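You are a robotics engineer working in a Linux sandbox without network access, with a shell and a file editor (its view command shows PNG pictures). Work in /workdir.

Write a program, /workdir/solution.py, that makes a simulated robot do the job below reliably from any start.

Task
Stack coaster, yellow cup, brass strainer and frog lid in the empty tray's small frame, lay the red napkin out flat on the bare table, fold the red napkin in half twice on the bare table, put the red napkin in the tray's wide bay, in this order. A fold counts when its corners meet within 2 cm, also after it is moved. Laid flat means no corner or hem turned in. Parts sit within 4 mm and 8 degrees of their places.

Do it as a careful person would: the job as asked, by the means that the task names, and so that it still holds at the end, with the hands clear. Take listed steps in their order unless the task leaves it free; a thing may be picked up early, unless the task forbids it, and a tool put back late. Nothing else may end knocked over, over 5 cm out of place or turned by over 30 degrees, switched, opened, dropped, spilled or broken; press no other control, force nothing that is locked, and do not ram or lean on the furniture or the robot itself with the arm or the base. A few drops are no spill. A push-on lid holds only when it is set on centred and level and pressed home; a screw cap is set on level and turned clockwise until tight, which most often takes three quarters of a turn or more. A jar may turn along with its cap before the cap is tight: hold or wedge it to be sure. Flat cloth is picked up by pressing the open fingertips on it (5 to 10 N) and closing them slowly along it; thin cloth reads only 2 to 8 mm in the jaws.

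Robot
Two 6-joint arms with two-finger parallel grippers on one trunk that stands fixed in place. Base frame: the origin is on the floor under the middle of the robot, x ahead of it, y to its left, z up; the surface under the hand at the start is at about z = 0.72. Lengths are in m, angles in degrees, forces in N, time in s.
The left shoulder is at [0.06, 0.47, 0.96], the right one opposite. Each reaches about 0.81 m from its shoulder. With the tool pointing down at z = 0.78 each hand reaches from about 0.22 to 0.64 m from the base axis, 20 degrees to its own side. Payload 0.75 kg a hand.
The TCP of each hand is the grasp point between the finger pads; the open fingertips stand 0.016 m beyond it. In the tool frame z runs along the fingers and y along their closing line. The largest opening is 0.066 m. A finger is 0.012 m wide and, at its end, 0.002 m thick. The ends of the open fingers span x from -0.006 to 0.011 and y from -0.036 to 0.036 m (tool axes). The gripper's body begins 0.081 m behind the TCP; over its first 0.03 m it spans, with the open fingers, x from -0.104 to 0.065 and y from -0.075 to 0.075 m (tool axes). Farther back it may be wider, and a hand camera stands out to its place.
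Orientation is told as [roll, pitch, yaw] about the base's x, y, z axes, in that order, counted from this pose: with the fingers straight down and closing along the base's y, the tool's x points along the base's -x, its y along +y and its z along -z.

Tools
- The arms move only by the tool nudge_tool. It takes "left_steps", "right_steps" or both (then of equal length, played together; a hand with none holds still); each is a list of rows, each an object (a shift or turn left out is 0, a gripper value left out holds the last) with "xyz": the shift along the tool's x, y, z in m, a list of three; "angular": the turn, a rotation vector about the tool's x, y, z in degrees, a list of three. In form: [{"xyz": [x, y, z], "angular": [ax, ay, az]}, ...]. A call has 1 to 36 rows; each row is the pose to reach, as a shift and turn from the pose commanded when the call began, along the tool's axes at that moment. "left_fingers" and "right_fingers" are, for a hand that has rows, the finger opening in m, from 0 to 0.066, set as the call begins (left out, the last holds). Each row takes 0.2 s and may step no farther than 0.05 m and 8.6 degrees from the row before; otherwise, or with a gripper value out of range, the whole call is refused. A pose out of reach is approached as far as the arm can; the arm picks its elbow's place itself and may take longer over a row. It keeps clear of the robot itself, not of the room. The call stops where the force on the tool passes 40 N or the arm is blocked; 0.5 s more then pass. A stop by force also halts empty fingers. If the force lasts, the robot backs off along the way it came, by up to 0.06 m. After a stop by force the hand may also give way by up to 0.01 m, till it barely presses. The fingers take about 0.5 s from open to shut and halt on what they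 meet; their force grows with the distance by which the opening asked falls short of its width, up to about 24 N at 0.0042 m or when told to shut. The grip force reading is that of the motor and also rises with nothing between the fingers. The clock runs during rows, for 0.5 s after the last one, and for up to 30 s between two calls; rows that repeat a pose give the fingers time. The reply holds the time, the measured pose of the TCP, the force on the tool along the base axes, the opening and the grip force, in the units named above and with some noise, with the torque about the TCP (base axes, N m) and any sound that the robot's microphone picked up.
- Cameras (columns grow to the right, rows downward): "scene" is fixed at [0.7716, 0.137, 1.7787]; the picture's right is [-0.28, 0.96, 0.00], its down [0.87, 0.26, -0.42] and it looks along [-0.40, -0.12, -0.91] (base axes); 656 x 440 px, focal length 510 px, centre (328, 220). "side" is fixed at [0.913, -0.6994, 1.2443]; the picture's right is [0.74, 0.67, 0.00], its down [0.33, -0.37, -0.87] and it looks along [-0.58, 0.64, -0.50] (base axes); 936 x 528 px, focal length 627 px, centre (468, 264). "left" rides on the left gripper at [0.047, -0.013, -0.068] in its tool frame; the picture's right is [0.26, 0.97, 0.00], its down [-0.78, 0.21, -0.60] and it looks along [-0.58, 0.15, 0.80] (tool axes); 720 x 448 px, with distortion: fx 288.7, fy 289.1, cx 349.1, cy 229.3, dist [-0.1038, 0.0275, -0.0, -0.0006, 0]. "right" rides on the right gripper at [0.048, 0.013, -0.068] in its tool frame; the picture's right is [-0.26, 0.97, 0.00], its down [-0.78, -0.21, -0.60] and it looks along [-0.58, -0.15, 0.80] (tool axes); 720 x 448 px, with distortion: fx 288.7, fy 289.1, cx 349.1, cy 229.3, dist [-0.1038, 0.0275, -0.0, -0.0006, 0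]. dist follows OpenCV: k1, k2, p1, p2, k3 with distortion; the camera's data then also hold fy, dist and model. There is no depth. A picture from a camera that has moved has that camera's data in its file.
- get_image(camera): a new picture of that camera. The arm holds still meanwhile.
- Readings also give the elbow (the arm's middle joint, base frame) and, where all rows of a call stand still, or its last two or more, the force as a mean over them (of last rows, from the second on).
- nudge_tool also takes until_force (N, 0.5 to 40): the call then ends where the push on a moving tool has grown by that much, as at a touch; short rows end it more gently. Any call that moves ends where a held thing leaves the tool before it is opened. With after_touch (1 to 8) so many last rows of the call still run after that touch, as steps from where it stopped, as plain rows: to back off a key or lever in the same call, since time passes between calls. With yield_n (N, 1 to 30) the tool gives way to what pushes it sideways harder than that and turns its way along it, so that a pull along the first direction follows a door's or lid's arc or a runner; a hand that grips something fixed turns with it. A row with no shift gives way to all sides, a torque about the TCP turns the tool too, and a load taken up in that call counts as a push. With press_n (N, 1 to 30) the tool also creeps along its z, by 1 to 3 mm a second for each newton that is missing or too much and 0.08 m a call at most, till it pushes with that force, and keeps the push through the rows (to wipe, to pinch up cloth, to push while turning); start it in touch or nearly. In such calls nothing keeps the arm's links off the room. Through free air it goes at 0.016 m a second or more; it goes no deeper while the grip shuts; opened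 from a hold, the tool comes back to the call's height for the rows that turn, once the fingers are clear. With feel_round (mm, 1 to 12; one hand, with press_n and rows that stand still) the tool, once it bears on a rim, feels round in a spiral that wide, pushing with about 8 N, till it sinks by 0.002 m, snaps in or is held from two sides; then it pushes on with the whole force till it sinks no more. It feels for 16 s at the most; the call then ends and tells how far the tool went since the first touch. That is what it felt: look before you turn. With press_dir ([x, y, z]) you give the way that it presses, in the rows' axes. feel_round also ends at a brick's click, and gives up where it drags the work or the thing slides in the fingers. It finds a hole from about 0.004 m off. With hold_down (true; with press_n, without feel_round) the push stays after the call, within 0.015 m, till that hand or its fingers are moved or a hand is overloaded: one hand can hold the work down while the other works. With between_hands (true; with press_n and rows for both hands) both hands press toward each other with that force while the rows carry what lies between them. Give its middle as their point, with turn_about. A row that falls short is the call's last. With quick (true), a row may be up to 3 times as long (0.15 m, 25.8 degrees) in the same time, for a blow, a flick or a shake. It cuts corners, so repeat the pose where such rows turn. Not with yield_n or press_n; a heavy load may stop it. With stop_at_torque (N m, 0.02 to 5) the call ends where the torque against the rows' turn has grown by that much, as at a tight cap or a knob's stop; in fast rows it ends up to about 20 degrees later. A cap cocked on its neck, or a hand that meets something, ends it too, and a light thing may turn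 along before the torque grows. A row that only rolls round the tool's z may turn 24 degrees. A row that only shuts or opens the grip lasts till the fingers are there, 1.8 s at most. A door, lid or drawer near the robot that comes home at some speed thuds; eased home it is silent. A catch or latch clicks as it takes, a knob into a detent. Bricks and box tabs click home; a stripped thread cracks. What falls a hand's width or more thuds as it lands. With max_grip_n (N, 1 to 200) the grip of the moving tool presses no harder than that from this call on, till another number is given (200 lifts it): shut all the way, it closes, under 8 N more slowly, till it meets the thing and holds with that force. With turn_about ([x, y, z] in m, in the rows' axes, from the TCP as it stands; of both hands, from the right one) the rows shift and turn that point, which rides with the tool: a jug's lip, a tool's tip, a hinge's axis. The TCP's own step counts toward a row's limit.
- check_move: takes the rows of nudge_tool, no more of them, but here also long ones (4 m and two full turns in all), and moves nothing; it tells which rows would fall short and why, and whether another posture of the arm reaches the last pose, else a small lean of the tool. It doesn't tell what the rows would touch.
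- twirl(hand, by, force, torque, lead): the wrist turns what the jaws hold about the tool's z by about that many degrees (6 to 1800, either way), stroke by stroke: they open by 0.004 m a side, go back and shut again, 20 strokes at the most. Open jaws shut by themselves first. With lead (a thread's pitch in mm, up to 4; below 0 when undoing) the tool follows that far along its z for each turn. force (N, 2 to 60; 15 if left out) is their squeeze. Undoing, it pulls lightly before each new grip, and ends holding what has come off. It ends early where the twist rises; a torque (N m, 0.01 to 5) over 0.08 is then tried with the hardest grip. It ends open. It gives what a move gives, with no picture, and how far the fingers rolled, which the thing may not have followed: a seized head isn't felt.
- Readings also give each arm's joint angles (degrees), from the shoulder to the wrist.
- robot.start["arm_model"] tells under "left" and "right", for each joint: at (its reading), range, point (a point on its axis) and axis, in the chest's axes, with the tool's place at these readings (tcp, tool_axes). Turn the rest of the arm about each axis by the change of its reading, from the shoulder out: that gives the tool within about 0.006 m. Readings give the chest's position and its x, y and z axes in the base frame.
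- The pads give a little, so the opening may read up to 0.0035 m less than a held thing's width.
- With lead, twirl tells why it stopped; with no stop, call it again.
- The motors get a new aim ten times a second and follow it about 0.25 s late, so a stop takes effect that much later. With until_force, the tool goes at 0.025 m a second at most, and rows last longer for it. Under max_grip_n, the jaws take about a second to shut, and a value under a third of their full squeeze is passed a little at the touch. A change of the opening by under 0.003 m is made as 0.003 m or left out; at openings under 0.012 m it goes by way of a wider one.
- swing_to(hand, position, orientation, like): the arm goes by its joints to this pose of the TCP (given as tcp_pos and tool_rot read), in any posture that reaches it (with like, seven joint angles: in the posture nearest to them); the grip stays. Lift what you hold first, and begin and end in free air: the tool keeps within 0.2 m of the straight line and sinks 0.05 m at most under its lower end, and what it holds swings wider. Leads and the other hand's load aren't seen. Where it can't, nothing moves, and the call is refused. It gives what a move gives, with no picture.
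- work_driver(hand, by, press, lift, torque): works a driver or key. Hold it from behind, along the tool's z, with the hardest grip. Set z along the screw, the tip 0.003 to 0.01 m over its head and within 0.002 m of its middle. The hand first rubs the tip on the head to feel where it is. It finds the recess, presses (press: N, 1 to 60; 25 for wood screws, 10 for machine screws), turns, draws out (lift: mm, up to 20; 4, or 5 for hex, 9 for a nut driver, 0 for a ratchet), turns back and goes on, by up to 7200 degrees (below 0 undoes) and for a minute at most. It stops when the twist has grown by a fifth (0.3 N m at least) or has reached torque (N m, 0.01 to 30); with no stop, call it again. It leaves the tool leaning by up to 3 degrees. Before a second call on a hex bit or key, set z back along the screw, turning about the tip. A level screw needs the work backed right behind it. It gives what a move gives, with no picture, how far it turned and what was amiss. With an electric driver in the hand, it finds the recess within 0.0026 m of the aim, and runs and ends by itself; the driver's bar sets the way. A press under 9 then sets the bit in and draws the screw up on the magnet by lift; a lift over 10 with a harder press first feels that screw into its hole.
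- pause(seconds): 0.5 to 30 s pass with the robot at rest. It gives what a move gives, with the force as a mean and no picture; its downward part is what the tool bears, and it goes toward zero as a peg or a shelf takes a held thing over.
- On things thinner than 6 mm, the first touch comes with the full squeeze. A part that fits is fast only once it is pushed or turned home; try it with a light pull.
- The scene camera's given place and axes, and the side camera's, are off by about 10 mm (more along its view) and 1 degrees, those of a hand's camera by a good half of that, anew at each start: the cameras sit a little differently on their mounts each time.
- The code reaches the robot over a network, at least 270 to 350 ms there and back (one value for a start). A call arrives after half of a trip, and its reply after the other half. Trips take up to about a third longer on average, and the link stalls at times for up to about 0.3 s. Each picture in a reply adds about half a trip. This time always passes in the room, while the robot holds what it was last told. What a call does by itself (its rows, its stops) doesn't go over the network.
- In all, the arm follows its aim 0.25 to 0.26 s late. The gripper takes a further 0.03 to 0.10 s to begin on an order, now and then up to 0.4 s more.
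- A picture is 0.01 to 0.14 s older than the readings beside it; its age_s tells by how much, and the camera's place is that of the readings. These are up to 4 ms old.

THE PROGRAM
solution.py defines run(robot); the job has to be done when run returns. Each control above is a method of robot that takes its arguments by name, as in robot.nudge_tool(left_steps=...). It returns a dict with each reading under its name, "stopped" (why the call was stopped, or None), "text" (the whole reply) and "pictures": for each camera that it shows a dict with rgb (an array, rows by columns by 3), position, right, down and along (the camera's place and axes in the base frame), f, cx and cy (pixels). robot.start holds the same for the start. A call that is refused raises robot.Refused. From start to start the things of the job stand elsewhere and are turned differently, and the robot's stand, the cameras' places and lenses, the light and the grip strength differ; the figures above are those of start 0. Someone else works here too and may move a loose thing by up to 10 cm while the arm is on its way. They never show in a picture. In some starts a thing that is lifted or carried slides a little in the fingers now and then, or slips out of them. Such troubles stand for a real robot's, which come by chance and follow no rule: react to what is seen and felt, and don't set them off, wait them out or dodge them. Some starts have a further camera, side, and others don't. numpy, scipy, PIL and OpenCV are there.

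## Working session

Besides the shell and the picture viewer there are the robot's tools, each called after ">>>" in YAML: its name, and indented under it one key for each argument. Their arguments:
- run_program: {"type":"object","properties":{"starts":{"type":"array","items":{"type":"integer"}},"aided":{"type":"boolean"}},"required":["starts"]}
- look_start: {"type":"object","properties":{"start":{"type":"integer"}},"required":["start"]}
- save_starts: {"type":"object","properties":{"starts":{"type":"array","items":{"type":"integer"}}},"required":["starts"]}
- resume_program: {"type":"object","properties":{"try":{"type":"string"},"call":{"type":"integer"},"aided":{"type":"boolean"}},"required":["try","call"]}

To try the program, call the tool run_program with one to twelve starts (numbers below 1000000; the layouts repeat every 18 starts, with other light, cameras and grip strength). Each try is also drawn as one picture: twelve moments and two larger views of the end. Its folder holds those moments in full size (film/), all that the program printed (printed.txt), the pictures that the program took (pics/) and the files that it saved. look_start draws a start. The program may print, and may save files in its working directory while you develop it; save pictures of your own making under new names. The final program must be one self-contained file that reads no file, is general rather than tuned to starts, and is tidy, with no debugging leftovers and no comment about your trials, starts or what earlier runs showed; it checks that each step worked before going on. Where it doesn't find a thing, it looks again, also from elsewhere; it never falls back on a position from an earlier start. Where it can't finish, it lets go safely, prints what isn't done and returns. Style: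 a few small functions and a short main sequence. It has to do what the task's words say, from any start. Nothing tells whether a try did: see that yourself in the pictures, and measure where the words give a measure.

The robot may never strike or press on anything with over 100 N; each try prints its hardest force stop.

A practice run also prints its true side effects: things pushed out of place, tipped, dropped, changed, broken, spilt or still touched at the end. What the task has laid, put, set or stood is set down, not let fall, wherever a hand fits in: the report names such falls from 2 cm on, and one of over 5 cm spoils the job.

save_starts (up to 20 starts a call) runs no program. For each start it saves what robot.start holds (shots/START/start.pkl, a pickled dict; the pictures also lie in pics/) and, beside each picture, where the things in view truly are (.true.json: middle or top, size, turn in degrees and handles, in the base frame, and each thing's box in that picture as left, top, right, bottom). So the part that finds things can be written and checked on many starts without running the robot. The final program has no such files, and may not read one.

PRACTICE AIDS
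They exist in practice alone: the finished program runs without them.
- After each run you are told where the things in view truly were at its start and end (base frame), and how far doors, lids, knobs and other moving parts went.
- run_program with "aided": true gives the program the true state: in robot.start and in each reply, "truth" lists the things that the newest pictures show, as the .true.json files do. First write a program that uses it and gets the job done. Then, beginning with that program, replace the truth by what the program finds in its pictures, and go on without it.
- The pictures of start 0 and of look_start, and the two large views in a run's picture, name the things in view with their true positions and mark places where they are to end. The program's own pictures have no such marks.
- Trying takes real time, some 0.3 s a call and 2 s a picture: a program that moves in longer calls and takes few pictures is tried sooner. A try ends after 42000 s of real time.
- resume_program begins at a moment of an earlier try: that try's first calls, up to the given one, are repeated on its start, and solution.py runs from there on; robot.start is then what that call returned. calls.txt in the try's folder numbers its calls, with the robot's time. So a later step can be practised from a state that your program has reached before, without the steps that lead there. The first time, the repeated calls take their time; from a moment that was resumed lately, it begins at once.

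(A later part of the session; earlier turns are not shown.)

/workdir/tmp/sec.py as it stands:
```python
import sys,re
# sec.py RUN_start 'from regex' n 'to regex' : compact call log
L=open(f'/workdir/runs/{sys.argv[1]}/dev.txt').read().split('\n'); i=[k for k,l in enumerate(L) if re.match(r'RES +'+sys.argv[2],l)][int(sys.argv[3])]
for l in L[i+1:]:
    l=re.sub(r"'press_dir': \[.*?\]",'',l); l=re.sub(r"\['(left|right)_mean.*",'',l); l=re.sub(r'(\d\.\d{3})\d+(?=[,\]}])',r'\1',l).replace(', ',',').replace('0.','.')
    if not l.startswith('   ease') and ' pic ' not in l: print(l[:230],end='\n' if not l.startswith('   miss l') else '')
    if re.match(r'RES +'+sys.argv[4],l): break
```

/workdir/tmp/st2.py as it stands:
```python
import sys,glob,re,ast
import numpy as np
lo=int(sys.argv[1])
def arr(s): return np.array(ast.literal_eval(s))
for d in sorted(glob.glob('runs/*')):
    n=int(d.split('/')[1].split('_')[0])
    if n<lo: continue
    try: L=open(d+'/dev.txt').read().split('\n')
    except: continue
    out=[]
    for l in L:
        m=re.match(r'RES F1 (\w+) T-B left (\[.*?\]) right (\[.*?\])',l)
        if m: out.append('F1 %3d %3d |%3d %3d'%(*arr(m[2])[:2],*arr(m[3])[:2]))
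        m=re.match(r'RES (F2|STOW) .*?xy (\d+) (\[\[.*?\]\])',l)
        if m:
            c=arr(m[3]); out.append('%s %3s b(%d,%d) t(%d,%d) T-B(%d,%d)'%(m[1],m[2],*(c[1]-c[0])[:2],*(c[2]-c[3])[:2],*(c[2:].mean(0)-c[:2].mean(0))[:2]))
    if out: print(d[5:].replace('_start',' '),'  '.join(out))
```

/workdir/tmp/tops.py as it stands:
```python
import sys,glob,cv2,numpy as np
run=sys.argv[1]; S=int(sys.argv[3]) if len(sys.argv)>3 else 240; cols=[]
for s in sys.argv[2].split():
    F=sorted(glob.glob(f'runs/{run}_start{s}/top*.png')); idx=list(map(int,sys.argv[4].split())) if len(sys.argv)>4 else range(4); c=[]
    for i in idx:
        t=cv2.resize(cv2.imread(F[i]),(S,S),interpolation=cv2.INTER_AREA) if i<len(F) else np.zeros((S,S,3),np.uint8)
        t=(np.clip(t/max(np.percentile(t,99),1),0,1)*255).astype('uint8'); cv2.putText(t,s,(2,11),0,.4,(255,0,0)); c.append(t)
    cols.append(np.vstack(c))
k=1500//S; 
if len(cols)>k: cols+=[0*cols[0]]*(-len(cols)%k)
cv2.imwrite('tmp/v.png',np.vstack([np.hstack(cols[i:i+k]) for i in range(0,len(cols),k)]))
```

```bash
cd /workdir; python3 tmp/st2.py 221 | cut -c1-260; python3 tmp/st4.py 221 | cut -c1-260; python3 tmp/tops.py 221 '237 238 239 240 245 248 242 235 243' 200 '0 1 2 3'
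```

```text
221 235 F1  -4  46 | 88  64  F2  87 b(38,73) t(76,40) T-B(-22,19)  STOW 279 b(58,142) t(48,39) T-B(73,158)
221 237 F1   4  10 |  3   9  F2  21 b(5,8) t(-5,0) T-B(15,3)  STOW  15 b(1,8) t(-14,1) T-B(0,-9)
221 238 F1  -5   1 |  4  10  F2  24 b(0,9) t(-5,14) T-B(14,-5)  STOW  10 b(8,-4) t(1,5) T-B(-5,0)
221 239 F1  10   6 |  4  10  F2  17 b(9,7) t(-5,2) T-B(9,3)  STOW  20 b(5,4) t(-3,7) T-B(-1,-14)
221 240 F1   8   8 |  2  12  F2  22 b(8,8) t(-8,11) T-B(14,3)  STOW  23 b(2,9) t(-7,14) T-B(-12,-9)
221 242 F1 -17  10 | 15  22  F2  24 b(-16,19) t(-5,9) T-B(7,-3)  STOW 102 b(89,51) t(12,-8) T-B(29,22)
221 243 F1  17  34 | 45  32  F2  97 b(21,22) t(10,9) T-B(0,-80)  STOW 151 b(-53,58) t(48,89) T-B(41,72)
221 245 F1  -2  11 |  9  15  F2  24 b(-6,12) t(-5,3) T-B(-1,15)  STOW  14 b(-2,12) t(3,2) T-B(3,7)
221 248 F1   8  13 |-15  23  F2  15 b(7,10) t(-7,0) T-B(7,-9)  STOW  19 b(10,-1) t(0,-2) T-B(4,-15)
run | sides l r | leans | before | lands | n | width | moved | hang z | span | F1
221 237 265 268|-10  15|131 132 136 132|lr     1 52 40|  7 -15  16 -13|34 35 37 43|258|  4  10   3   9
221 238 269 268| 10  15|134 135 136 132|llr    1 15 34| 12 -13  13 -12|36 48 33 35|242| -5   1   4  10
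221 239 269 266| 15  15|134 135 134 132|lr     1 21 18|  9 -15  13 -12|28 28 36 42|239| 10   6   4  10
221 240 270 265| 15  15|134 136 133 132|llrrr  1 45 40| 12 -13   8 -16|29 27 32 33|242|  8   8   2  12
221 245 244 271|-10  20|113 131 133 138|lr     1 19 16| -5 -12  15 -12|27 31 31 35|253| -2  11   9  15
221 242 266 271| 10  15|132 133 138 133|lr     1 54 46|  6 -24  13 -13|30 58 32 33|242|-17  10  15  22
221 248 268 255| 15  15|132 135 134 119|lr     1 15 47| 12 -14  15 -14|31 28 35 56|240|  8  13 -15  23
221 243 253 269| -5  15|121 132 133 136|lrr    2 67 19| -7 -13  11 -13|34 29 59 31|245| 17  34  45  32
221 235 272 275|-15  20|136 135 143 132|lrrr   2 62 20| 10 -18  17 -30|31 47 72  2|239| -4  46  88  64
```

View /workdir/tmp/v.png

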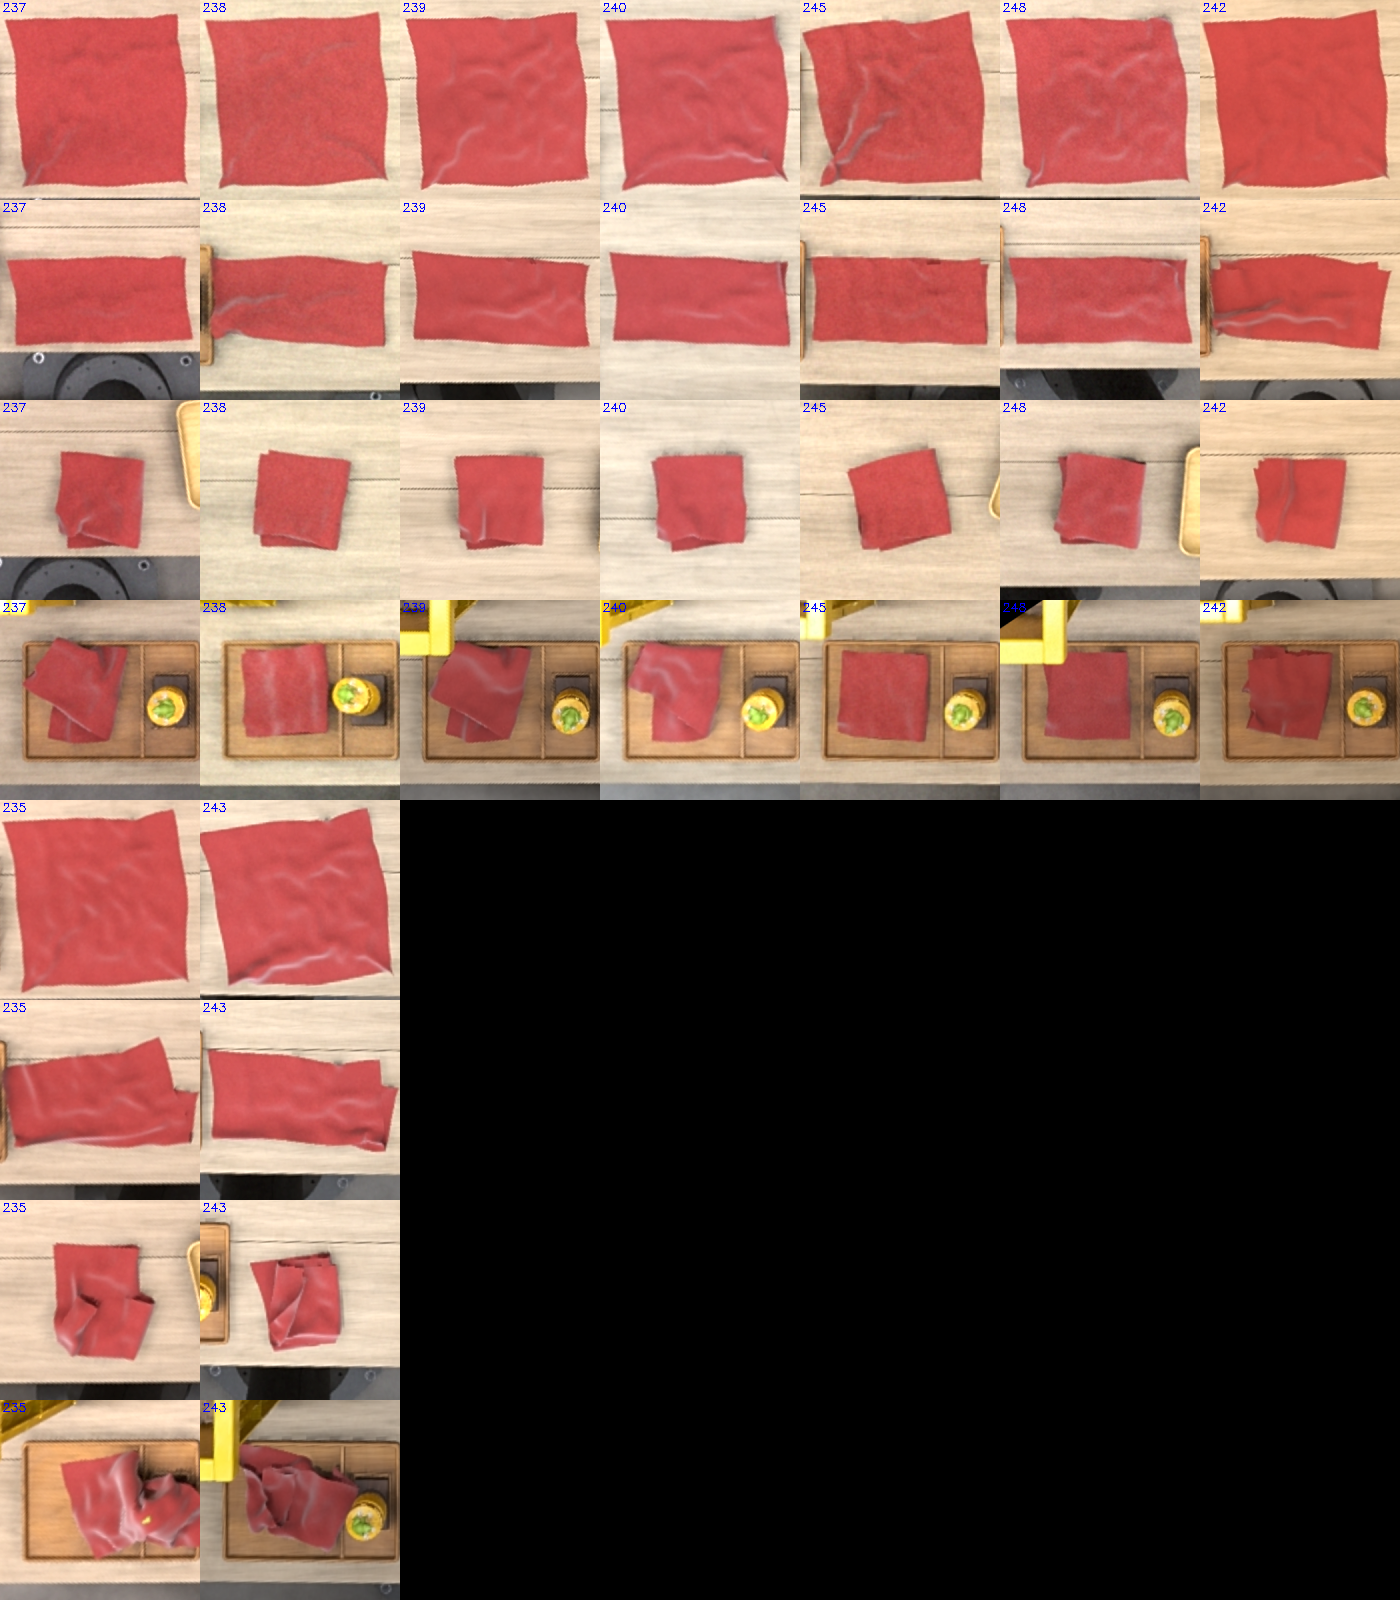

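```bash
cd /workdir; python3 tmp/sec.py 221_start239 room 0 STOW | cut -c1-230 | grep -v 'miss\|ease' | tail -52
```

```text
RES  overview .0187 [139,148] 0 .91 [142,114,136,136] (.27,.742)
RES end -1 [496,50] -90 [[0,15,0],[-7,6,1],[-8,4,2],[-6,-1,1]]
#288 t=573.8 rt=1239 23 {'max_grip_n': 200,'left_fingers': .066} l:[.512,.083,.818][-31.8,3.7,2.2] F[-.2,.3,2.6] w.066  
#291 t=58.7 rt=1243 2 {} r:[.354,.009,.774][-8.5,-19.8,94.1] F[-5.9,-8.5,3.1] w.0359  
#292 t=582.3 rt=1245 3 {} r:[.357,.007,.756][-8.8,-2.1,93.8] F[.3,-.1,3.4] w.0359  
#293 t=583.9 rt=1248 3 {} r:[.356,.010,.745][-9.3,-2.1,94.2] F[-3.0,-3.9,3.5] w.0359  
#294 t=585.3 rt=1254 3 {'press_n': 5,,'right_fingers': .036} r:[.356,.011,.740][-9.5,-2.3,94.7] F[-7.0,-11.8,11.1] w.0361  
#295 t=587.1 rt=1260 3 {'press_n': 5,,'right_fingers': .026} r:[.355,.011,.740][-9.2,-2.2,94.3] F[-5.9,-9.5,8.5] w.0265  
#296 t=588.6 rt=1265 3 {'press_n': 5,,'right_fingers': .016} r:[.356,.013,.739][-9.4,-2.4,94.5] F[-4.8,-8.8,9.5] w.0164  
#297 t=594.9 rt=1292 3 {'press_n': 5,,'right_fingers': .0} r:[.358,.015,.740][-9.7,-2.8,94.7] F[-4.1,-4.8,9.5] w.0047  
RES  pinched .0047 hd90 t22>73 [34,133,3] moved [[0,4,0],[0,5,0],[0,4,0],[0,5,0]] [(135,-6.6),(136,-6.3),(135,-6.5),(133,-6.7)]
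#299 t=598.2 rt=1308 9 {} r:[.357,.013,.777][-32.1,-17.4,103.1] F[.3,1.3,-4.8] w.0018  
RES  sight ([-10,1],[[10,17,0],[3,10,1],[2,6,2],[4,2,1]])
#301 t=603.1 rt=1332 15 {} l:[.409,.063,.778][-58.5,17.4,6.5] F[-4.3,3.8,4.1] w.066 r:[.356,.02,.789][-32.5,-18.2,103.6] F[2.2,2.4,-6.4] w.0018  
RES  slide hd25 t59>-96 [94,50,-29] [-8,111,17] [[7,21,0],[0,13,1],[0,9,2],[2,4,1]]
#303 t=605.8 rt=1345 6 {} l:[.407,.022,.766][-57.8,17.9,6.8] F[-4.9,4.3,3.9] w.066 r:[.357,.019,.789][-32.8,-18.3,104.3] F[3.4,8.6,-5.7] w.0018  
RES  slide hd26 t58>-96 [95,46,-24] [33,113,5] [[6,22,0],[-1,14,1],[-1,9,2],[2,5,1]]
#305 t=608.3 rt=1358 2 {'left_fingers': .009} l:[.403,.038,.767][-57.9,18.3,7.4] F[5.2,-5.0,-5.1] w.0088  
#307 t=611.9 rt=1370 10 {} l:[.481,.032,.754][-58.6,5.4,-1.8] F[-8.3,5.2,4.9] w.0086 r:[.347,.021,.767][-32.9,-18.7,103.7] F[.6,2.2,3.0] w.0018  
RES  slide hd-0 t57>-97 [80,51,-25] [37,29,15] [[22,5,18],[17,2,22],[49,-48,1],[57,-56,1]]
#309 t=614.2 rt=1377 1 {'left_fingers': .0} l:[.481,.032,.754][-58.5,5.2,-2.0] F[-3.5,2.0,3.0] w.0026  
RES  taken True [.002,.001] [[-18,14,-16],[-20,14,-24],[-78,11,11],[-88,6,18]] [41,29,102,41]
#311 t=616.1 rt=1383 1 {'right_fingers': .024} r:[.347,.022,.766][-33.0,-18.6,104.1] F[1.1,.9,2.7] w.0239  
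#312 t=618.3 rt=1389 6 {} r:[.324,.002,.804][-32.7,-18.3,103.8] F[3.6,8.8,-6.5] w.0239  
#313 t=623.1 rt=1403 19 {'right_fingers': .066} r:[.162,-.217,.990][-2.3,-2.6,71.0] F[2.3,6.3,-.2] w.066  
#314 t=628.2 rt=1426 21 {} l:[.399,.022,.914][-1.5,-27.2,2.9] F[1.1,-1.8,-4.1] w.0026  
#316 t=635.2 rt=1461 27 {} l:[.381,.39,1.026][-4.3,-28.7,4.8] F[6.1,-2.3,1.9] w.0026  
#317 t=636.9 rt=1470 4 {} l:[.379,.442,1.020][-5.4,-28.7,5.2] F[.1,-.1,3.3] w.0026  
#320 t=643.6 rt=1502 8 {} l:[.411,.457,.841][-31.2,-1.7,1.4] F[-5.4,-2.8,2.0] w.0026  
#322 t=647.0 rt=1521 9 {} l:[.436,.506,.762][-42.9,-7.9,12.1] F[-4.7,-2.2,3.2] w.0026  
#324 t=648.9 rt=1528 1 {'left_fingers': .024} l:[.436,.506,.763][-43.0,-7.9,12.1] F[-4.1,-2.0,3.4] w.0237  
#325 t=651.0 rt=1534 6 {} l:[.426,.537,.800][-43.0,-8.0,12.1] F[.9,-.9,-6.0] w.0237  
#327 t=658.0 rt=1540 27 {'left_fingers': .066} l:[.159,.218,.982][-1.7,1.3,-67.3] F[-1.6,5.1,-3.4] w.0658  
RES STOW 3D 20 xy 20 [[-2,5,7],[3,9,8],[-2,-4,7],[1,-11,7]] box [-59,-75] [100,61] (.26,.755)
```

```bash
cd /workdir; for s in 237 238 239 240 245 248 242; do echo $s; grep -A200 '^RES room' runs/221_start$s/dev.txt | grep 'RES  \(slide\|taken\)' | tail -3 | cut -c1-200; done; grep -n 'pic' runs/221_start239/dev.txt | tail -6
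```

```text
237
RES  slide hd22 t58>-100 [96, 50, -35] [34, 115, 29] [[7, 31, 1], [0, 27, 2], [0, 18, 1], [-1, 12, 6]]
RES  slide hd-5 t57>-101 [80, 52, -34] [37, 29, 15] [[26, 9, 16], [19, 7, 20], [31, -32, 1], [53, -55, 6]]
RES  taken True [0.0029, 0.0018] [[-20, 8, -11], [-21, 8, -19], [-61, 20, 0], [-88, 3, 15]] [40, 29, 109, 41]
238
RES  slide hd21 t65>-125 [75, 69, -4] [36, 107, 28] [[-2, 16, 1], [-10, 10, 6], [-11, 13, 13], [-2, 7, 21]]
RES  slide hd-5 t53>-101 [76, 46, -20] [34, 29, 14] [[27, -4, 21], [17, -7, 28], [13, 1, 33], [18, 0, 37]]
RES  taken True [0.0027, 0.002] [[-32, 3, -14], [-32, 0, -27], [-26, -3, -31], [-26, -8, -29]] [38, 29, 95, 41]
239
RES  slide hd27 t58>-96 [96, 47, -27] [32, 110, 29] [[-1, 28, 1], [-9, 21, 2], [-8, 16, 1], [-4, 8, 1]]
RES  slide hd-0 t57>-97 [80, 51, -25] [37, 29, 15] [[22, 5, 18], [17, 2, 22], [49, -48, 1], [57, -56, 1]]
RES  taken True [0.0026, 0.0018] [[-18, 14, -16], [-20, 14, -24], [-78, 11, 11], [-88, 6, 18]] [41, 29, 102, 41]
240
RES  slide hd46 t55>-93 [96, 38, -10] [31, 116, 25] [[8, 29, 1], [-1, 22, 1], [-6, 13, 1], [7, 8, 7]]
RES  slide hd2 t54>-94 [76, 42, -21] [39, 29, 21] [[25, 6, 22], [17, 5, 26], [35, -48, 1], [59, -60, 4]]
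RES  taken True [0.0058, 0.0016] [[-20, 14, -13], [-21, 16, -23], [-77, 27, 2], [-91, 9, 19]] [43, 29, 105, 41]
245
RES  slide hd37 t65>-108 [82, 65, -24] [35, 104, 29] [[15, 9, 1], [2, 9, 4], [-8, 12, 5], [-6, 6, 5]]
RES  slide hd12 t53>-85 [89, 42, -43] [35, 30, 11] [[28, -2, 8], [19, -7, 16], [11, -11, 20], [13, -11, 25]]
RES  taken True [0.0026, 0.0019] [[-33, 7, -7], [-37, 6, -20], [-40, 7, -29], [-39, -2, -30]] [39, 30, 90, 41]
248
RES  slide hd23 t58>-100 [95, 49, -33] [35, 104, 30] [[2, 20, 3], [-8, 13, 5], [6, 13, 1], [4, 8, 13]]
RES  slide hd-5 t57>-101 [80, 52, -35] [36, 30, 13] [[26, -3, 19], [16, -6, 32], [30, -4, 16], [34, -7, 32]]
RES  taken True [0.0027, 0.0023] [[-32, 5, -16], [-34, 2, -30], [-35, 5, -10], [-35, -6, -16]] [40, 30, 93, 41]
242
RES  slide hd18 t62>-127 [70, 71, -3] [36, 100, 29] [[15, 15, 1], [-6, 29, 8], [5, 15, 1], [-7, 20, 17]]
RES  slide hd-4 t49>-102 [71, 46, -18] [35, 30, 12] [[59, -33, 9], [39, -37, 4], [37, -11, 7], [20, 5, 30]]
RES  taken True [0.003, 0.0018] [[-63, -7, 15], [-69, 9, 3], [-42, 4, -5], [-22, -6, -26]] [39, 30, 88, 41]
752:#321 pic {'camera': 'side'}
757:#323 pic {'camera': 'side'}
763:#326 pic {'camera': 'side'}
768:#328 pic {'camera': 'scene'}
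770:#329 pic {'camera': 'scene'}
771:#330 pic {'camera': 'side'}
```

```bash
cd /workdir; for s in 237 238 239 240 245 248 242; do echo $s; grep -B400 '^RES room' runs/221_start$s/dev.txt | grep -A400 '^RES F1' | grep 'RES  \(taken\|far\|off\)\|RES F2' | sed -n '1p;4,5p;7,8p' | sed 's/, /,/g' | cut -c1-170; done
```

```text
237
RES  taken True [0.002,0.002] [[-35,2,-21],[-32,-19,-28]] [37,26,96,35]
RES  far [455,64] c [[-8,11,7],[0,6,11],[-41,6,60],[-55,4,64]] tips [[-25,113,39],[-42,27,27]] ['hd42 t32>-33','hd0 t17>55'] [0.002,0.002]
RES  far [455,64] c [[-8,11,8],[-1,6,12],[-40,3,47],[-55,2,51]] tips [[-21,110,17],[-42,23,13]] ['hd50 t31>-32','hd0 t15>51'] [0.002,0.002]
RES  off [453,60] [[-3,-4,1],[3,4,1],[13,3,1],[18,3,5]] tip [0,-7,19]
RES F2 True 3D 21 xy 21 [[-10,-5,1],[-5,3,1],[5,2,1],[10,2,5]]
238
RES  taken True [0.0019,0.0019] [[-23,8,-23],[-26,1,-26]] [31,22,103,35]
RES  far [475,52] c [[-7,1,4],[3,1,7],[-41,2,54],[-47,0,58]] tips [[-24,114,40],[-42,22,26]] ['hd42 t32>-35','hd0 t17>56'] [0.0019,0.0019]
RES  far [475,52] c [[-7,1,2],[2,0,6],[-43,-1,42],[-48,-3,46]] tips [[-20,112,18],[-45,18,13]] ['hd49 t32>-33','hd0 t15>49'] [0.0019,0.0019]
RES  off [475,50] [[0,-5,1],[0,4,1],[12,1,1],[17,-13,5]] tip [1,-9,20]
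RES F2 True 3D 24 xy 24 [[-7,-2,1],[-7,7,1],[5,4,1],[10,-10,5]]
239
RES  taken True [0.0021,0.0018] [[-24,5,-28],[-28,2,-33]] [34,23,99,35]
RES  far [491,54] c [[-5,10,1],[2,1,5],[-47,7,59],[-54,3,64]] tips [[-27,113,40],[-45,21,26]] ['hd42 t32>-36','hd0 t17>55'] [0.0021,0.0018]
RES  far [491,54] c [[-4,10,1],[3,1,6],[-43,9,47],[-44,3,54]] tips [[-20,111,17],[-42,19,14]] ['hd49 t32>-32','hd1 t17>46'] [0.0021,0.0018]
RES  off [486,54] [[-5,-4,0],[5,3,1],[7,4,2],[12,2,1]] tip [1,-9,18]
RES F2 True 3D 17 xy 17 [[-9,-5,0],[0,2,1],[2,3,2],[7,1,1]]
240
RES  taken True [0.002,0.002] [[-26,6,-30],[-27,-6,-33]] [36,22,101,35]
RES  far [485,52] c [[0,10,1],[6,0,5],[-47,9,65],[-50,-1,66]] tips [[-27,116,39],[-46,20,27]] ['hd42 t32>-37','hd0 t17>55'] [0.002,0.002]
RES  far [485,52] c [[7,14,1],[14,7,8],[-44,5,52],[-48,-5,54]] tips [[-21,111,19],[-45,15,14]] ['hd50 t32>-32','hd-0 t15>49'] [0.002,0.002]
RES  off [476,62] [[-4,-3,1],[4,3,10],[-1,-9,44],[14,-14,41]] tip [11,-20,20]
RES F2 True 3D 26 xy 22 [[-11,-6,1],[-3,2,2],[3,7,2],[11,-4,16]]
245
RES  taken True [0.0019,0.0019] [[-22,6,-31],[-22,-1,-38]] [33,24,105,35]
RES  far [489,119] c [[-7,-1,1],[2,2,9],[-54,17,63],[-61,13,67]] tips [[-32,117,38],[-48,20,28]] ['hd41 t32>-26','hd5 t30>44'] [0.0019,0.0019]
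RES  far [490,120] c [[-7,0,1],[2,5,9],[-97,13,85],[-105,8,87]] tips [[-73,120,70],[-89,23,51]] ['hd14 t32>-34','hd-0 t25>67'] [0.0019,0.0019]
RES  far [488,121] c [[-7,-2,1],[2,2,9],[-53,19,64],[-59,11,69]] tips [[-27,118,35],[-46,18,30]] ['hd41 t32>-24','hd6 t32>45'] [0.0019,0.0019]
RES  far [488,121] c [[-12,-5,2],[-3,0,12],[-52,21,47],[-58,13,52]] tips [[-23,121,19],[-44,21,13]] ['hd43 t30>-22','hd4 t32>50'] [0.0016,0.0019]
248
RES  taken True [0.0017,0.0019] [[-26,8,-14],[-26,-4,-29]] [36,24,97,35]
RES  far [460,75] c [[-10,8,5],[0,0,8],[-42,-1,46],[-54,2,59]] tips [[-25,111,38],[-45,22,27]] ['hd42 t32>-32','hd0 t17>55'] [0.0017,0.0019]
RES  far [460,75] c [[-11,8,6],[-1,1,10],[-38,-1,33],[-48,2,47]] tips [[-20,112,19],[-41,22,13]] ['hd49 t30>-30','hd1 t16>47'] [0.0017,0.0019]
RES  off [455,70] [[-4,-5,3],[4,5,7],[4,-8,3],[11,-9,13]] tip [1,-6,16]
RES F2 True 3D 18 xy 15 [[-7,-1,4],[0,9,8],[0,-5,3],[7,-5,16]]
242
RES  taken True [0.0018,0.0021] [[-18,6,-15],[-15,0,-22]] [35,23,105,35]
RES  far [438,58] c [[-17,-5,12],[3,10,7],[-44,-4,45],[-51,-2,52]] tips [[-24,109,39],[-46,12,25]] ['hd42 t32>-35','hd-0 t17>55'] [0.0018,0.0019]
RES  far [438,58] c [[-18,-6,10],[3,9,5],[-40,1,38],[-48,4,44]] tips [[-21,115,18],[-42,17,17]] ['hd49 t30>-35','hd0 t15>49'] [0.0018,0.0019]
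RES  off [439,50] [[8,-10,3],[-8,10,1],[5,2,2],[10,-8,10]] tip [-8,3,19]
RES F2 True 3D 26 xy 24 [[4,-8,3],[-12,11,1],[1,3,2],[6,-6,10]]
```

```bash
cd /workdir; python3 tmp/st2.py 215 | cut -c1-160 | grep -v '^221'
```

```text
215 157 F1  28  16 | 11  -5  F2  49 b(49,7) t(-4,15) T-B(17,-12)  STOW  42 b(27,24) t(-2,19) T-B(-23,-2)
215 158 F1  23  26 |  6  14  F2  33 b(25,22) t(-15,5) T-B(1,3)  STOW  28 b(24,15) t(-13,11) T-B(-7,3)
215 160 F1  36  12 |  2  -8  F2  39 b(37,10) t(-2,14) T-B(19,-2)  STOW  42 b(22,15) t(-5,20) T-B(22,-20)
215 161 F1   8   6 |  9  12  F2  17 b(9,4) t(-9,4) T-B(8,-2)  STOW  12 b(7,4) t(3,4) T-B(1,-8)
215 162 F1   7   7 |  6  12  F2   9 b(6,8) t(-8,2) T-B(-2,1)  STOW  13 b(1,9) t(-2,4) T-B(-5,-6)
215 163 F1   5   4 |  1   7  F2   7 b(5,5) t(-3,3) T-B(0,3)  STOW   9 b(0,8) t(1,6) T-B(-4,-2)
215 164 F1  23  20 |  0   9  F2  38 b(20,26) t(-7,5) T-B(8,19)  STOW  29 b(10,27) t(-2,6) T-B(0,12)
215 166 F1  24  14 |  6   9  F2  26 b(21,9) t(-19,8) T-B(-7,0)  STOW  25 b(14,10) t(-14,10) T-B(-12,-6)
215 173 F1  10   8 |  9  11  F2  12 b(7,10) t(2,3) T-B(4,2)  STOW  11 b(3,9) t(4,4) T-B(-1,-3)
216 175 F1   3  14 |  6  14  F2  19 b(2,13) t(-12,1) T-B(-11,-2)  STOW  33 b(-1,6) t(14,-13) T-B(-25,-10)
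216 177 F1 -32  20 |  4  36  F2 142 b(-35,35) t(-95,-80) T-B(-25,-73)  STOW 232 b(-70,-145) t(-68,-90) T-B(74,65)
216 178 F1  10  18 | 15  21  F2 273 b(2,20) t(6,79) T-B(35,-222)
216 179 F1 197 109 | -2   2  F2 230 b(169,157) t(-7,7) T-B(93,55)
216 180 F1   8   5 |  8   9  F2  25 b(6,6) t(-3,1) T-B(-19,11)  STOW 161 b(12,1) t(9,-6) T-B(-76,134)
216 181 F1   7   9 |  9  12  F2  15 b(7,8) t(5,3) T-B(-1,9)  STOW   8 b(5,7) t(1,7) T-B(1,-1)
216 182 F1 241  24 |265  16
216 184 F1  26  34 | 43  24  F2 102 b(37,29) t(34,88) T-B(-12,-32)  STOW 255 b(35,164) t(99,81) T-B(-11,126)
216 185 F1  24  19 |  6  14  F2  32 b(31,11) t(-3,-6) T-B(5,0)  STOW  22 b(16,12) t(15,-8) T-B(-1,-12)
217 186 F1   5   9 | 10  13  F2  24 b(8,1) t(-25,0) T-B(-5,-5)  STOW  23 b(3,1) t(-12,-8) T-B(-13,-6)
217 188 F1   1   0 |  7  14  F2  17 b(6,6) t(-17,2) T-B(0,0)  STOW  32 b(16,-2) t(-3,-4) T-B(-22,4)
217 189 F1 -11  21 |  6  24  F2  61 b(-14,17) t(-57,-24) T-B(-5,-33)  STOW  99 b(-26,12) t(-67,-60) T-B(-27,-43)
217 190 F1   5   7 |  6   9  F2  16 b(5,6) t(-4,2) T-B(11,-2)  STOW  19 b(4,3) t(-1,5) T-B(9,-15)
217 191 F1   3  17 | 15  25  F2  88 b(5,18) t(10,26) T-B(9,-66)  STOW 187 b(0,8) t(55,103) T-B(-14,-127)
217 193 F1   3  22 | 25  22  F2  32 b(4,18) t(7,-18) T-B(-18,7)  STOW 195 b(106,-20) t(57,129) T-B(18,113)
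217 194 F1  13  12 |  7  16  F2  15 b(13,8) t(-2,2) T-B(-3,-4)  STOW  26 b(7,2) t(6,2) T-B(-17,-10)
217 195 F1  -6  14 | 17  33  F2  25 b(-4,17) t(10,-11) T-B(-8,-11)  STOW 213 b(21,10) t(19,-19) T-B(46,193)
217 196 F1   2  15 |-18  38  F2  49 b(3,16) t(-30,-37) T-B(-8,-16)  STOW  56 b(-3,14) t(-33,-37) T-B(-16,-21)
218 198 F1 -16  17 |  6  16  F2  26 b(-8,16) t(-17,-1) T-B(-11,4)  STOW  45 b(-15,21) t(-13,2) T-B(-27,8)
218 200 F1   2   4 |  9  23  F2  22 b(-5,13) t(12,-17) T-B(10,3)  STOW  35 b(-5,14) t(9,-11) T-B(10,-18)
218 201 F1   1  36 | 27  46  F2  64 b(-2,36) t(11,-44) T-B(19,-20)  STOW  71 b(-19,69) t(2,-41) T-B(10,-7)
218 203 F1  10   8 |  7   9  F2  31 b(10,5) t(-30,8) T-B(-4,8)  STOW  18 b(4,3) t(-15,7) T-B(-8,-1)
218 204 F1  32  -4 | 15   6  F2  48 b(33,-2) t(-30,-2) T-B(-13,18)  STOW 109 b(-65,-13) t(-23,13) T-B(27,83)
218 209 F1   1   8 |  5  15  F2  29 b(1,9) t(-25,16) T-B(-5,2)  STOW 138 b(20,6) t(-10,19) T-B(-39,120)
218 210 F1   5   9 |  7  10  F2  23 b(6,3) t(-11,1) T-B(-4,-19)  STOW  38 b(2,-1) t(-6,1) T-B(-8,-37)
218 212 F1  61 -39 | -8 -45  F2  85 b(50,-67) t(-25,30) T-B(-26,7)  STOW 142 b(-16,28) t(-14,63) T-B(-2,95)
218 214 F1   4  11 | 10  14  F2  36 b(1,4) t(-30,10) T-B(10,-21)  STOW  32 b(0,1) t(-32,6) T-B(7,-15)
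218 215 F1 -19  27 | 16  35  F2  29 b(-12,27) t(-9,-13) T-B(6,-4)  STOW  27 b(2,24) t(2,-20) T-B(-8,-4)
219 216 F1   7   8 |  8  11  F2  10 b(7,8) t(-7,2) T-B(1,-1)  STOW  16 b(0,9) t(-2,4) T-B(-2,-9)
219 217 F1   1  10 |  2  13  F2  36 b(2,9) t(-35,12) T-B(-5,7)  STOW  15 b(3,7) t(-10,10) T-B(-1,6)
219 223 F1  38   9 | 12  33  F2  33 b(30,11) t(-3,-28) T-B(4,-11)  STOW 118 b(27,-10) t(3,-31) T-B(-72,61)
219 225 F1   4   5 |  6   6  F2  80 b(6,1) t(-44,68) T-B(-19,13)  STOW  46 b(-1,0) t(-20,42) T-B(-14,-2)
219 226 F1  10  22 | 30  30  F2  36 b(13,18) t(33,-7) T-B(-13,9)  STOW  36 b(4,19) t(29,-8) T-B(-19,1)
219 232 F1 -12  22 | -1  30  F2  33 b(-15,30) t(-10,-23) T-B(-7,5)  STOW  25 b(-3,12) t(2,-25) T-B(-12,1)
220 186 F2  15 b(6,8) t(-6,10) T-B(9,-1)  STOW  17 b(-3,10) t(1,10) T-B(1,-8)
```

```bash
cd /workdir; python3 tmp/st4.py 215 | cut -c1-150 | grep -v '^221'
```

```text
run | sides l r | leans | before | lands | n | width | moved | hang z | span | F1
219 225 267 271|  0  15|131 136 133 139|lr     1 19 17| 12 -14  13 -12|32 35 27 27|246|  4   5   6   6
217 190 266 269|  5  15|132 134 136 132|lr     1 18 18|  9 -15  12 -11|32 35 27 30|245|  5   7   6   9
216 180 268 270|  5  15|130 137 132 138|lr     1 19 19| 13 -14  13 -11|30 30 31 28|248|  8   5   8   9
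218 210 274 269|  5  30|135 138 128 141|lr     1 20 17| 14 -17  14 -13|28 30 31 38|243|  5   9   7  10
218 203 263 270| 15  15|130 132 135 135|lrrr   1 20 17| 10 -13  15 -14|29 30 29 31|243| 10   8   7   9
219 217 269 274|-15  15|133 135 139 135|lr     1 16 19|  8 -14  14 -15|27 32 31 35|256|  1  10   2  13
219 216 267 273|  5  15|131 136 134 139|lr     1 19 18| 11 -14  14 -13|28 30 27 30|244|  7   8   8  11
216 181 266 263|-10  15|132 134 131 132|lrr    1 16 19| 12 -13   9 -10|31 31 30 31|261|  7   9   9  12
216 175 269 266| 15  15|130 138 126 140|rll    1 18 18| 18 -16   8 -12|29 27 33 34|244|  3  14   6  14
217 188 270 264| 10  15|135 135 130 134|lr     1 20 20| 16 -12   6 -14|36 45 31 36|240|  1   0   7  14
218 209 271 268|-15  20|134 137 130 137|lr     1 24 31| 14 -14  11 -15|30 30 37 32|252|  1   8   5  15
217 186 266 271| 15  15|131 135 134 136|lr     1 19 19| 10 -13  16  -8|28 29 30 35|241|  5   9  10  13
218 214 270 274| 15  15|135 135 135 139|llllr  1 17 17| 11 -15  16 -13|31 36 25 28|236|  4  11  10  14
217 194 266 271| 15  15|129 136 131 139|llr    1 18 16| 11 -14  14 -15|30 27 35 36|239| 13  12   7  16
218 198 271 272|  5  15|133 137 134 138|llllr  1 19 19| 11 -56  15 -13|29 52 27 28|243|-16  17   6  16
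218 200 267 270| 15  15|131 135 133 137|lr     1 23 19| 13 -14  13 -14|33 37 45 52|236|  2   4   9  23
217 189 266 272|  5  15|130 135 130 142|lrrr   1 21 17| 15 -14  15 -13|22 49 25 31|243|-11  21   6  24
216 178 277 267| 15  15|136 139 127 140|rrrrl  1 22 17| 18 -15  16 -14|34 37 36 25|237| 10  18  15  21
217 191 267 269|-10  15|132 135 130 138|llr    1 26 18| 11 -13  11 -11|28 29 37 30|259|  3  17  15  25
219 232 272 272|  5  15|135 137 132 140|llr    1 15 19| 14 -35  13 -18|20 42 27 38|243|-12  22  -1  30
216 185 265 250| 15  15|129 136 127 123|lr     1 18 16| 21 -22   3 -16|42 45 46 49|232| 24  19   6  14
218 204 266 270| 15  15|130 135 133 135|lr     3 18 48| 10 -27  16 -10|42 16 41 39|241| 32  -4  15   6
217 193 267 264|  5  15|132 134 127 137|llr    1 18 15| 14 -13  12  -8|27 29 35 25|249|  3  22  25  22
217 195 266 266|-10  15|130 135 131 136|lllr   1 18 18| 10 -13  24 -15|32 34 49 33|253| -6  14  17  33
216 177 276 267| 10  15|137 138 128 138|rll    1 22 17| 20 -22   8 -13|31 77 30 31|231|-32  20   4  36
218 215 267 269| 15  15|131 135 129 139|lrr    1 26 21| 14 -11  10 -14|37 63 37 27|236|-19  27  16  35
219 223 271 249|-20  20|134 136 130 116|lr     2 22  0| 19 -27  -8  -9|42 21 44 40|250| 38   9  12  33
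217 196 274 248| 15  15|136 136 129 115|lr     1 20 65| 14 -12  11 -19|28 32 32 43|237|  2  15 -18  38
219 226 257 259|  0  15|125 131 126 132|lr     2 18  0|  6 -15  -5  -9|36 36 45 19|256| 10  22  30  30
216 184 234 267| 10  15|104 130 132 134|rl     3  0 18|-16   7  19 -17|57 50 44 17|234| 26  34  43  24
218 201 268 259|-10  15|134 133 134 124|lr     2 83 25| 15 -16  17 -10|46 44 70 50|244|  1  36  27  46
218 212 263 271| 15  15|126 136 134 138|rlll   1 15 17| 12 -15  33 -15|64 28 31 48|241| 61 -39  -8 -45
216 179 257 270| 15  15|119 137 129 140|llr    1 73 20| 14 -11  10 -14| 1  3 44 45|244|197 109  -2   2
```

```bash
cd /workdir; for s in 235 243 242 237; do echo $s; awk '/^RES laid/,/^RES F1/' runs/221_start$s/dev.txt | grep '^RES' | sed 's/, /,/g' | cut -c5-170 | grep -v 'state\|tilts\|down' | head -14; done
```

```text
235
laid [1,2,3,0] [272,266,275,272] [377,390] [8,8,6,4] (0.95,0.731)
 overview 0.0694 [271,283] 4 0.91 [266,260,265,269] (0.95,0.731)
 grips [-15  20] [0,244]
 before [-136,135,-143,132]
  land l [0,1,3] -0.2
  land r [2,2,2] 0.5
  land r [2,-2,3] 0.3
  land r [-2,-2,4] -0.0
  st [[0,1],[-2,-2]]
  st [[2,1],[-1,-3]]
  st [[3,2],[0,-3]]
  st [[3,1],[0,-2]]
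pinch [6.2,2.0] hand [0,1] moved [10,-18,17,-30] now [-126,117,-127,101]
 trial [0.0,0.002]
243
laid [1,2,3,0] [253,266,269,272] [364,385] [1,11,9,8] (0.93,0.741)
 overview 0.0673 [267,283] 9 0.89 [243,255,257,269] (0.93,0.741)
 grips [-5 15] [3,245]
 before [-121,132,-133,136]
  land l [1,-2,1] -0.1
  land r [-1,-2,3] -0.1
  land r [0,-1,3] -0.5
  st [[1,-2],[0,-1]]
  st [[4,-2],[2,0]]
  st [[9,-2],[3,0]]
  st [[9,-2],[4,1]]
pinch [6.7,1.9] hand [-2,-2] moved [-7,-13,11,-13] now [-126,121,-121,124]
 trial [0.0,0.0019]
 overview 0.065 [271,278] 11 0.86 [266,275,221,267] (0.89,0.744)
242
laid [1,2,3,0] [266,267,271,277] [376,388] [1,7,4,7] (0.94,0.731)
 overview 0.0695 [273,283] 4 0.9 [258,254,259,274] (0.94,0.731)
 grips [10 15] [0,243]
 before [-132,133,-138,133]
  land l [1,0,2] 0.0
  land r [2,1,3] 0.0
  st [[1,0],[2,1]]
  st [[4,-1],[3,2]]
  st [[6,-2],[6,3]]
  st [[6,-2],[6,2]]
pinch [5.4,4.6] hand [-2,-2] moved [6,-24,13,-13] now [-123,112,-122,122]
 trial [0.0018,0.0018]
 hang T-B [[11,27],[32,9]] y [12,39,-6,3] x [13,24,-21,11] z [30,58,32,33] [242]
 overview 0.0349 [140,284] -5 0.87 [103,263,122,267] (0.49,0.75)
237
laid [1,2,3,0] [265,261,268,274] [367,388] [12,8,7,3] (0.94,0.74)
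 overview 0.0694 [270,283] 2 0.9 [263,252,263,268] (0.94,0.74)
 grips [-10  15] [0,243]
 before [-131,132,-136,132]
  land l [0,-1,3] -0.1
  land r [1,0,2] -0.2
  st [[0,-1],[1,0]]
  st [[2,-1],[0,-1]]
  st [[4,-1],[1,0]]
  st [[4,-1],[2,0]]
pinch [5.2,4.0] hand [-1,1] moved [7,-15,16,-13] now [-123,119,-121,118]
 trial [0.0016,0.0018]
 hang T-B [[14,12],[38,5]] y [-3,9,-11,-6] x [0,14,-17,21] z [34,35,37,43] [258]
 overview 0.0365 [137,291] 2 0.92 [130,279,126,279] (0.51,0.738)
```

```bash
cd /workdir; python3 tmp/sec.py 221_start235 before 0 overview | cut -c1-250 | head -20; cat tmp/ev2.py; cat dev/x44.py dev/var.py
```

```text
#212 t=413.8 rt=672 1 {} l:[.400,.142,.771][-1.6,13.4,-83.4] F[-6.1,7.3,3.1] w.0325  
   miss l [ 1.5 -1.2  1.6]#213 t=415.4 rt=673 4 {} l:[.401,.143,.742][-2.0,13.4,-83.3] F[-4.5,4.3,2.7] w.0325  
   miss l [ 1.8 -.3  2. ]#214 t=416.9 rt=676 3 {'press_n': 8,} l:[.400,.144,.737][-2.2,13.7,-83.3] F[-4.1,3.9,1.5] w.0325  
RES   land l [0,1,3] -.2
#215 t=418.1 rt=679 1 {} r:[.419,-.102,.770][-.3,-18.9,99.9] F[-5.7,-3.7,2.8] w.0329  
   miss r [ 2.3 -1.1 -.1]
#216 t=419.7 rt=684 4 {} r:[.415,-.102,.739][.4,-18.7,99.5] F[-4.2,-4.0,3.5] w.0329  
   miss r [-2.1 -1.3 -1.6]
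#217 t=421.2 rt=689 3 {'press_n': 8,} r:[.415,-.102,.738][.4,-18.7,99.6] F[-4.4,-3.4,12.7] w.0328  
RES   land r [2,2,2] .5
#218 t=422.5 rt=693 2 {} r:[.421,-.101,.781][.7,-18.4,99.0] F[1.2,.3,-4.9] w.0329  
   miss r [ 1.9 -1.5 -9.3]
#219 t=423.6 rt=696 1 {} r:[.416,-.101,.772][-.5,-19.1,10.1] F[1.0,.9,3.3] w.0329  
   miss r [-2.5 -1.1  1.1]
#220 t=425.3 rt=701 4 {} r:[.419,-.099,.744][-.2,-18.7,99.6] F[-4.7,-4.6,3.6] w.0329  
   miss r [1.3 .6 3.8]
#221 t=426.8 rt=706 3 {'press_n': 8,} r:[.419,-.101,.738][.2,-18.7,99.7] F[-5.4,-4.7,5.3] w.0328  
RES   land r [2,-2,3] .3
#222 t=428.2 rt=710 2 {} r:[.413,-.104,.784][.9,-18.3,99.3] F[8.0,5.7,-6.3] w.0329  
   miss r [-4.4 -4.3 -7. ]
import sys,re,subprocess
# ev2.py 'RUN_START ...' 'event:occ:cam:off ...' cols [at]: pictures next to events
out=[]
for r in sys.argv[1].split():
    L=open('runs/'+r.replace('_','_start')+'/dev.txt').read().split('\n')
    for spec in sys.argv[2].split():
        ev,occ,cam,off=spec.split(':'); E=[i for i,l in enumerate(L) if re.match('RES +'+ev+r'\b',l)]; C=[(i,l.split()[0][1:]) for i,l in enumerate(L) if re.match(r'#\d+ pic.*'+cam,l)]
        k=sum(i<E[int(occ)] for i,_ in C)-1+int(off); at=''
        if len(sys.argv)>4:
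            at='@'+sys.argv[4]
            if sys.argv[4][0] in 'lr':
                m=[re.search(' '+sys.argv[4][0]+r':\[(.*?)\]',l) for l in L[:C[k][0]]]; at='@'+[x for x in m if x][-1].group(1).replace(' ','')+'-.02'+sys.argv[4][1:]
        out.append(f'{r}:{C[k][1]}{at}')
subprocess.run(['python3','tmp/mm2.py',sys.argv[3]]+out)
def run(robot):
    P.update(popq() if robot.start['t']>1 else variant(robot)); log('RES P',P)
    R,rig,tag,X=begin(robot,P.get('force')); HAS.update(rig=rig,o1=X.get('o1'))
    try:
        if tag is None:
            survey(rig)
            for p in PARTS: stack(rig,p)
            park(rig); rig.look(); log('RES final',[trel(p)[:2] for p in PARTS]); sv('stacked'); tag='stacked'
        if tag in('stacked','laid'): lay_out(rig); fold_once(rig); tag='t1'
        if tag=='t1':
            if not overview(rig).fills(.283,.143,.035): raise Trouble('F1')
            fold_again(rig)
            if not overview(rig).fills(.145,.14,.04): raise Trouble('F2')
        try: stow(rig)
        finally: look_over(rig); h_stow(0,rig)
    except Trouble as e: log('RES Trouble',e); tc()
    except Exception: log('RES Error',traceback.format_exc()[-600:])
    dump(R)
VAR=[dict(),dict(pulls=(1,.5,.3))]
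def variant(robot):
    for k in range(999):
        try: os.mkdir(f'/workdir/tmp/lock/{k}'); break
        except FileExistsError: pass
    return dict(lay=6,pics=0)|VAR[k%len(VAR)]
```

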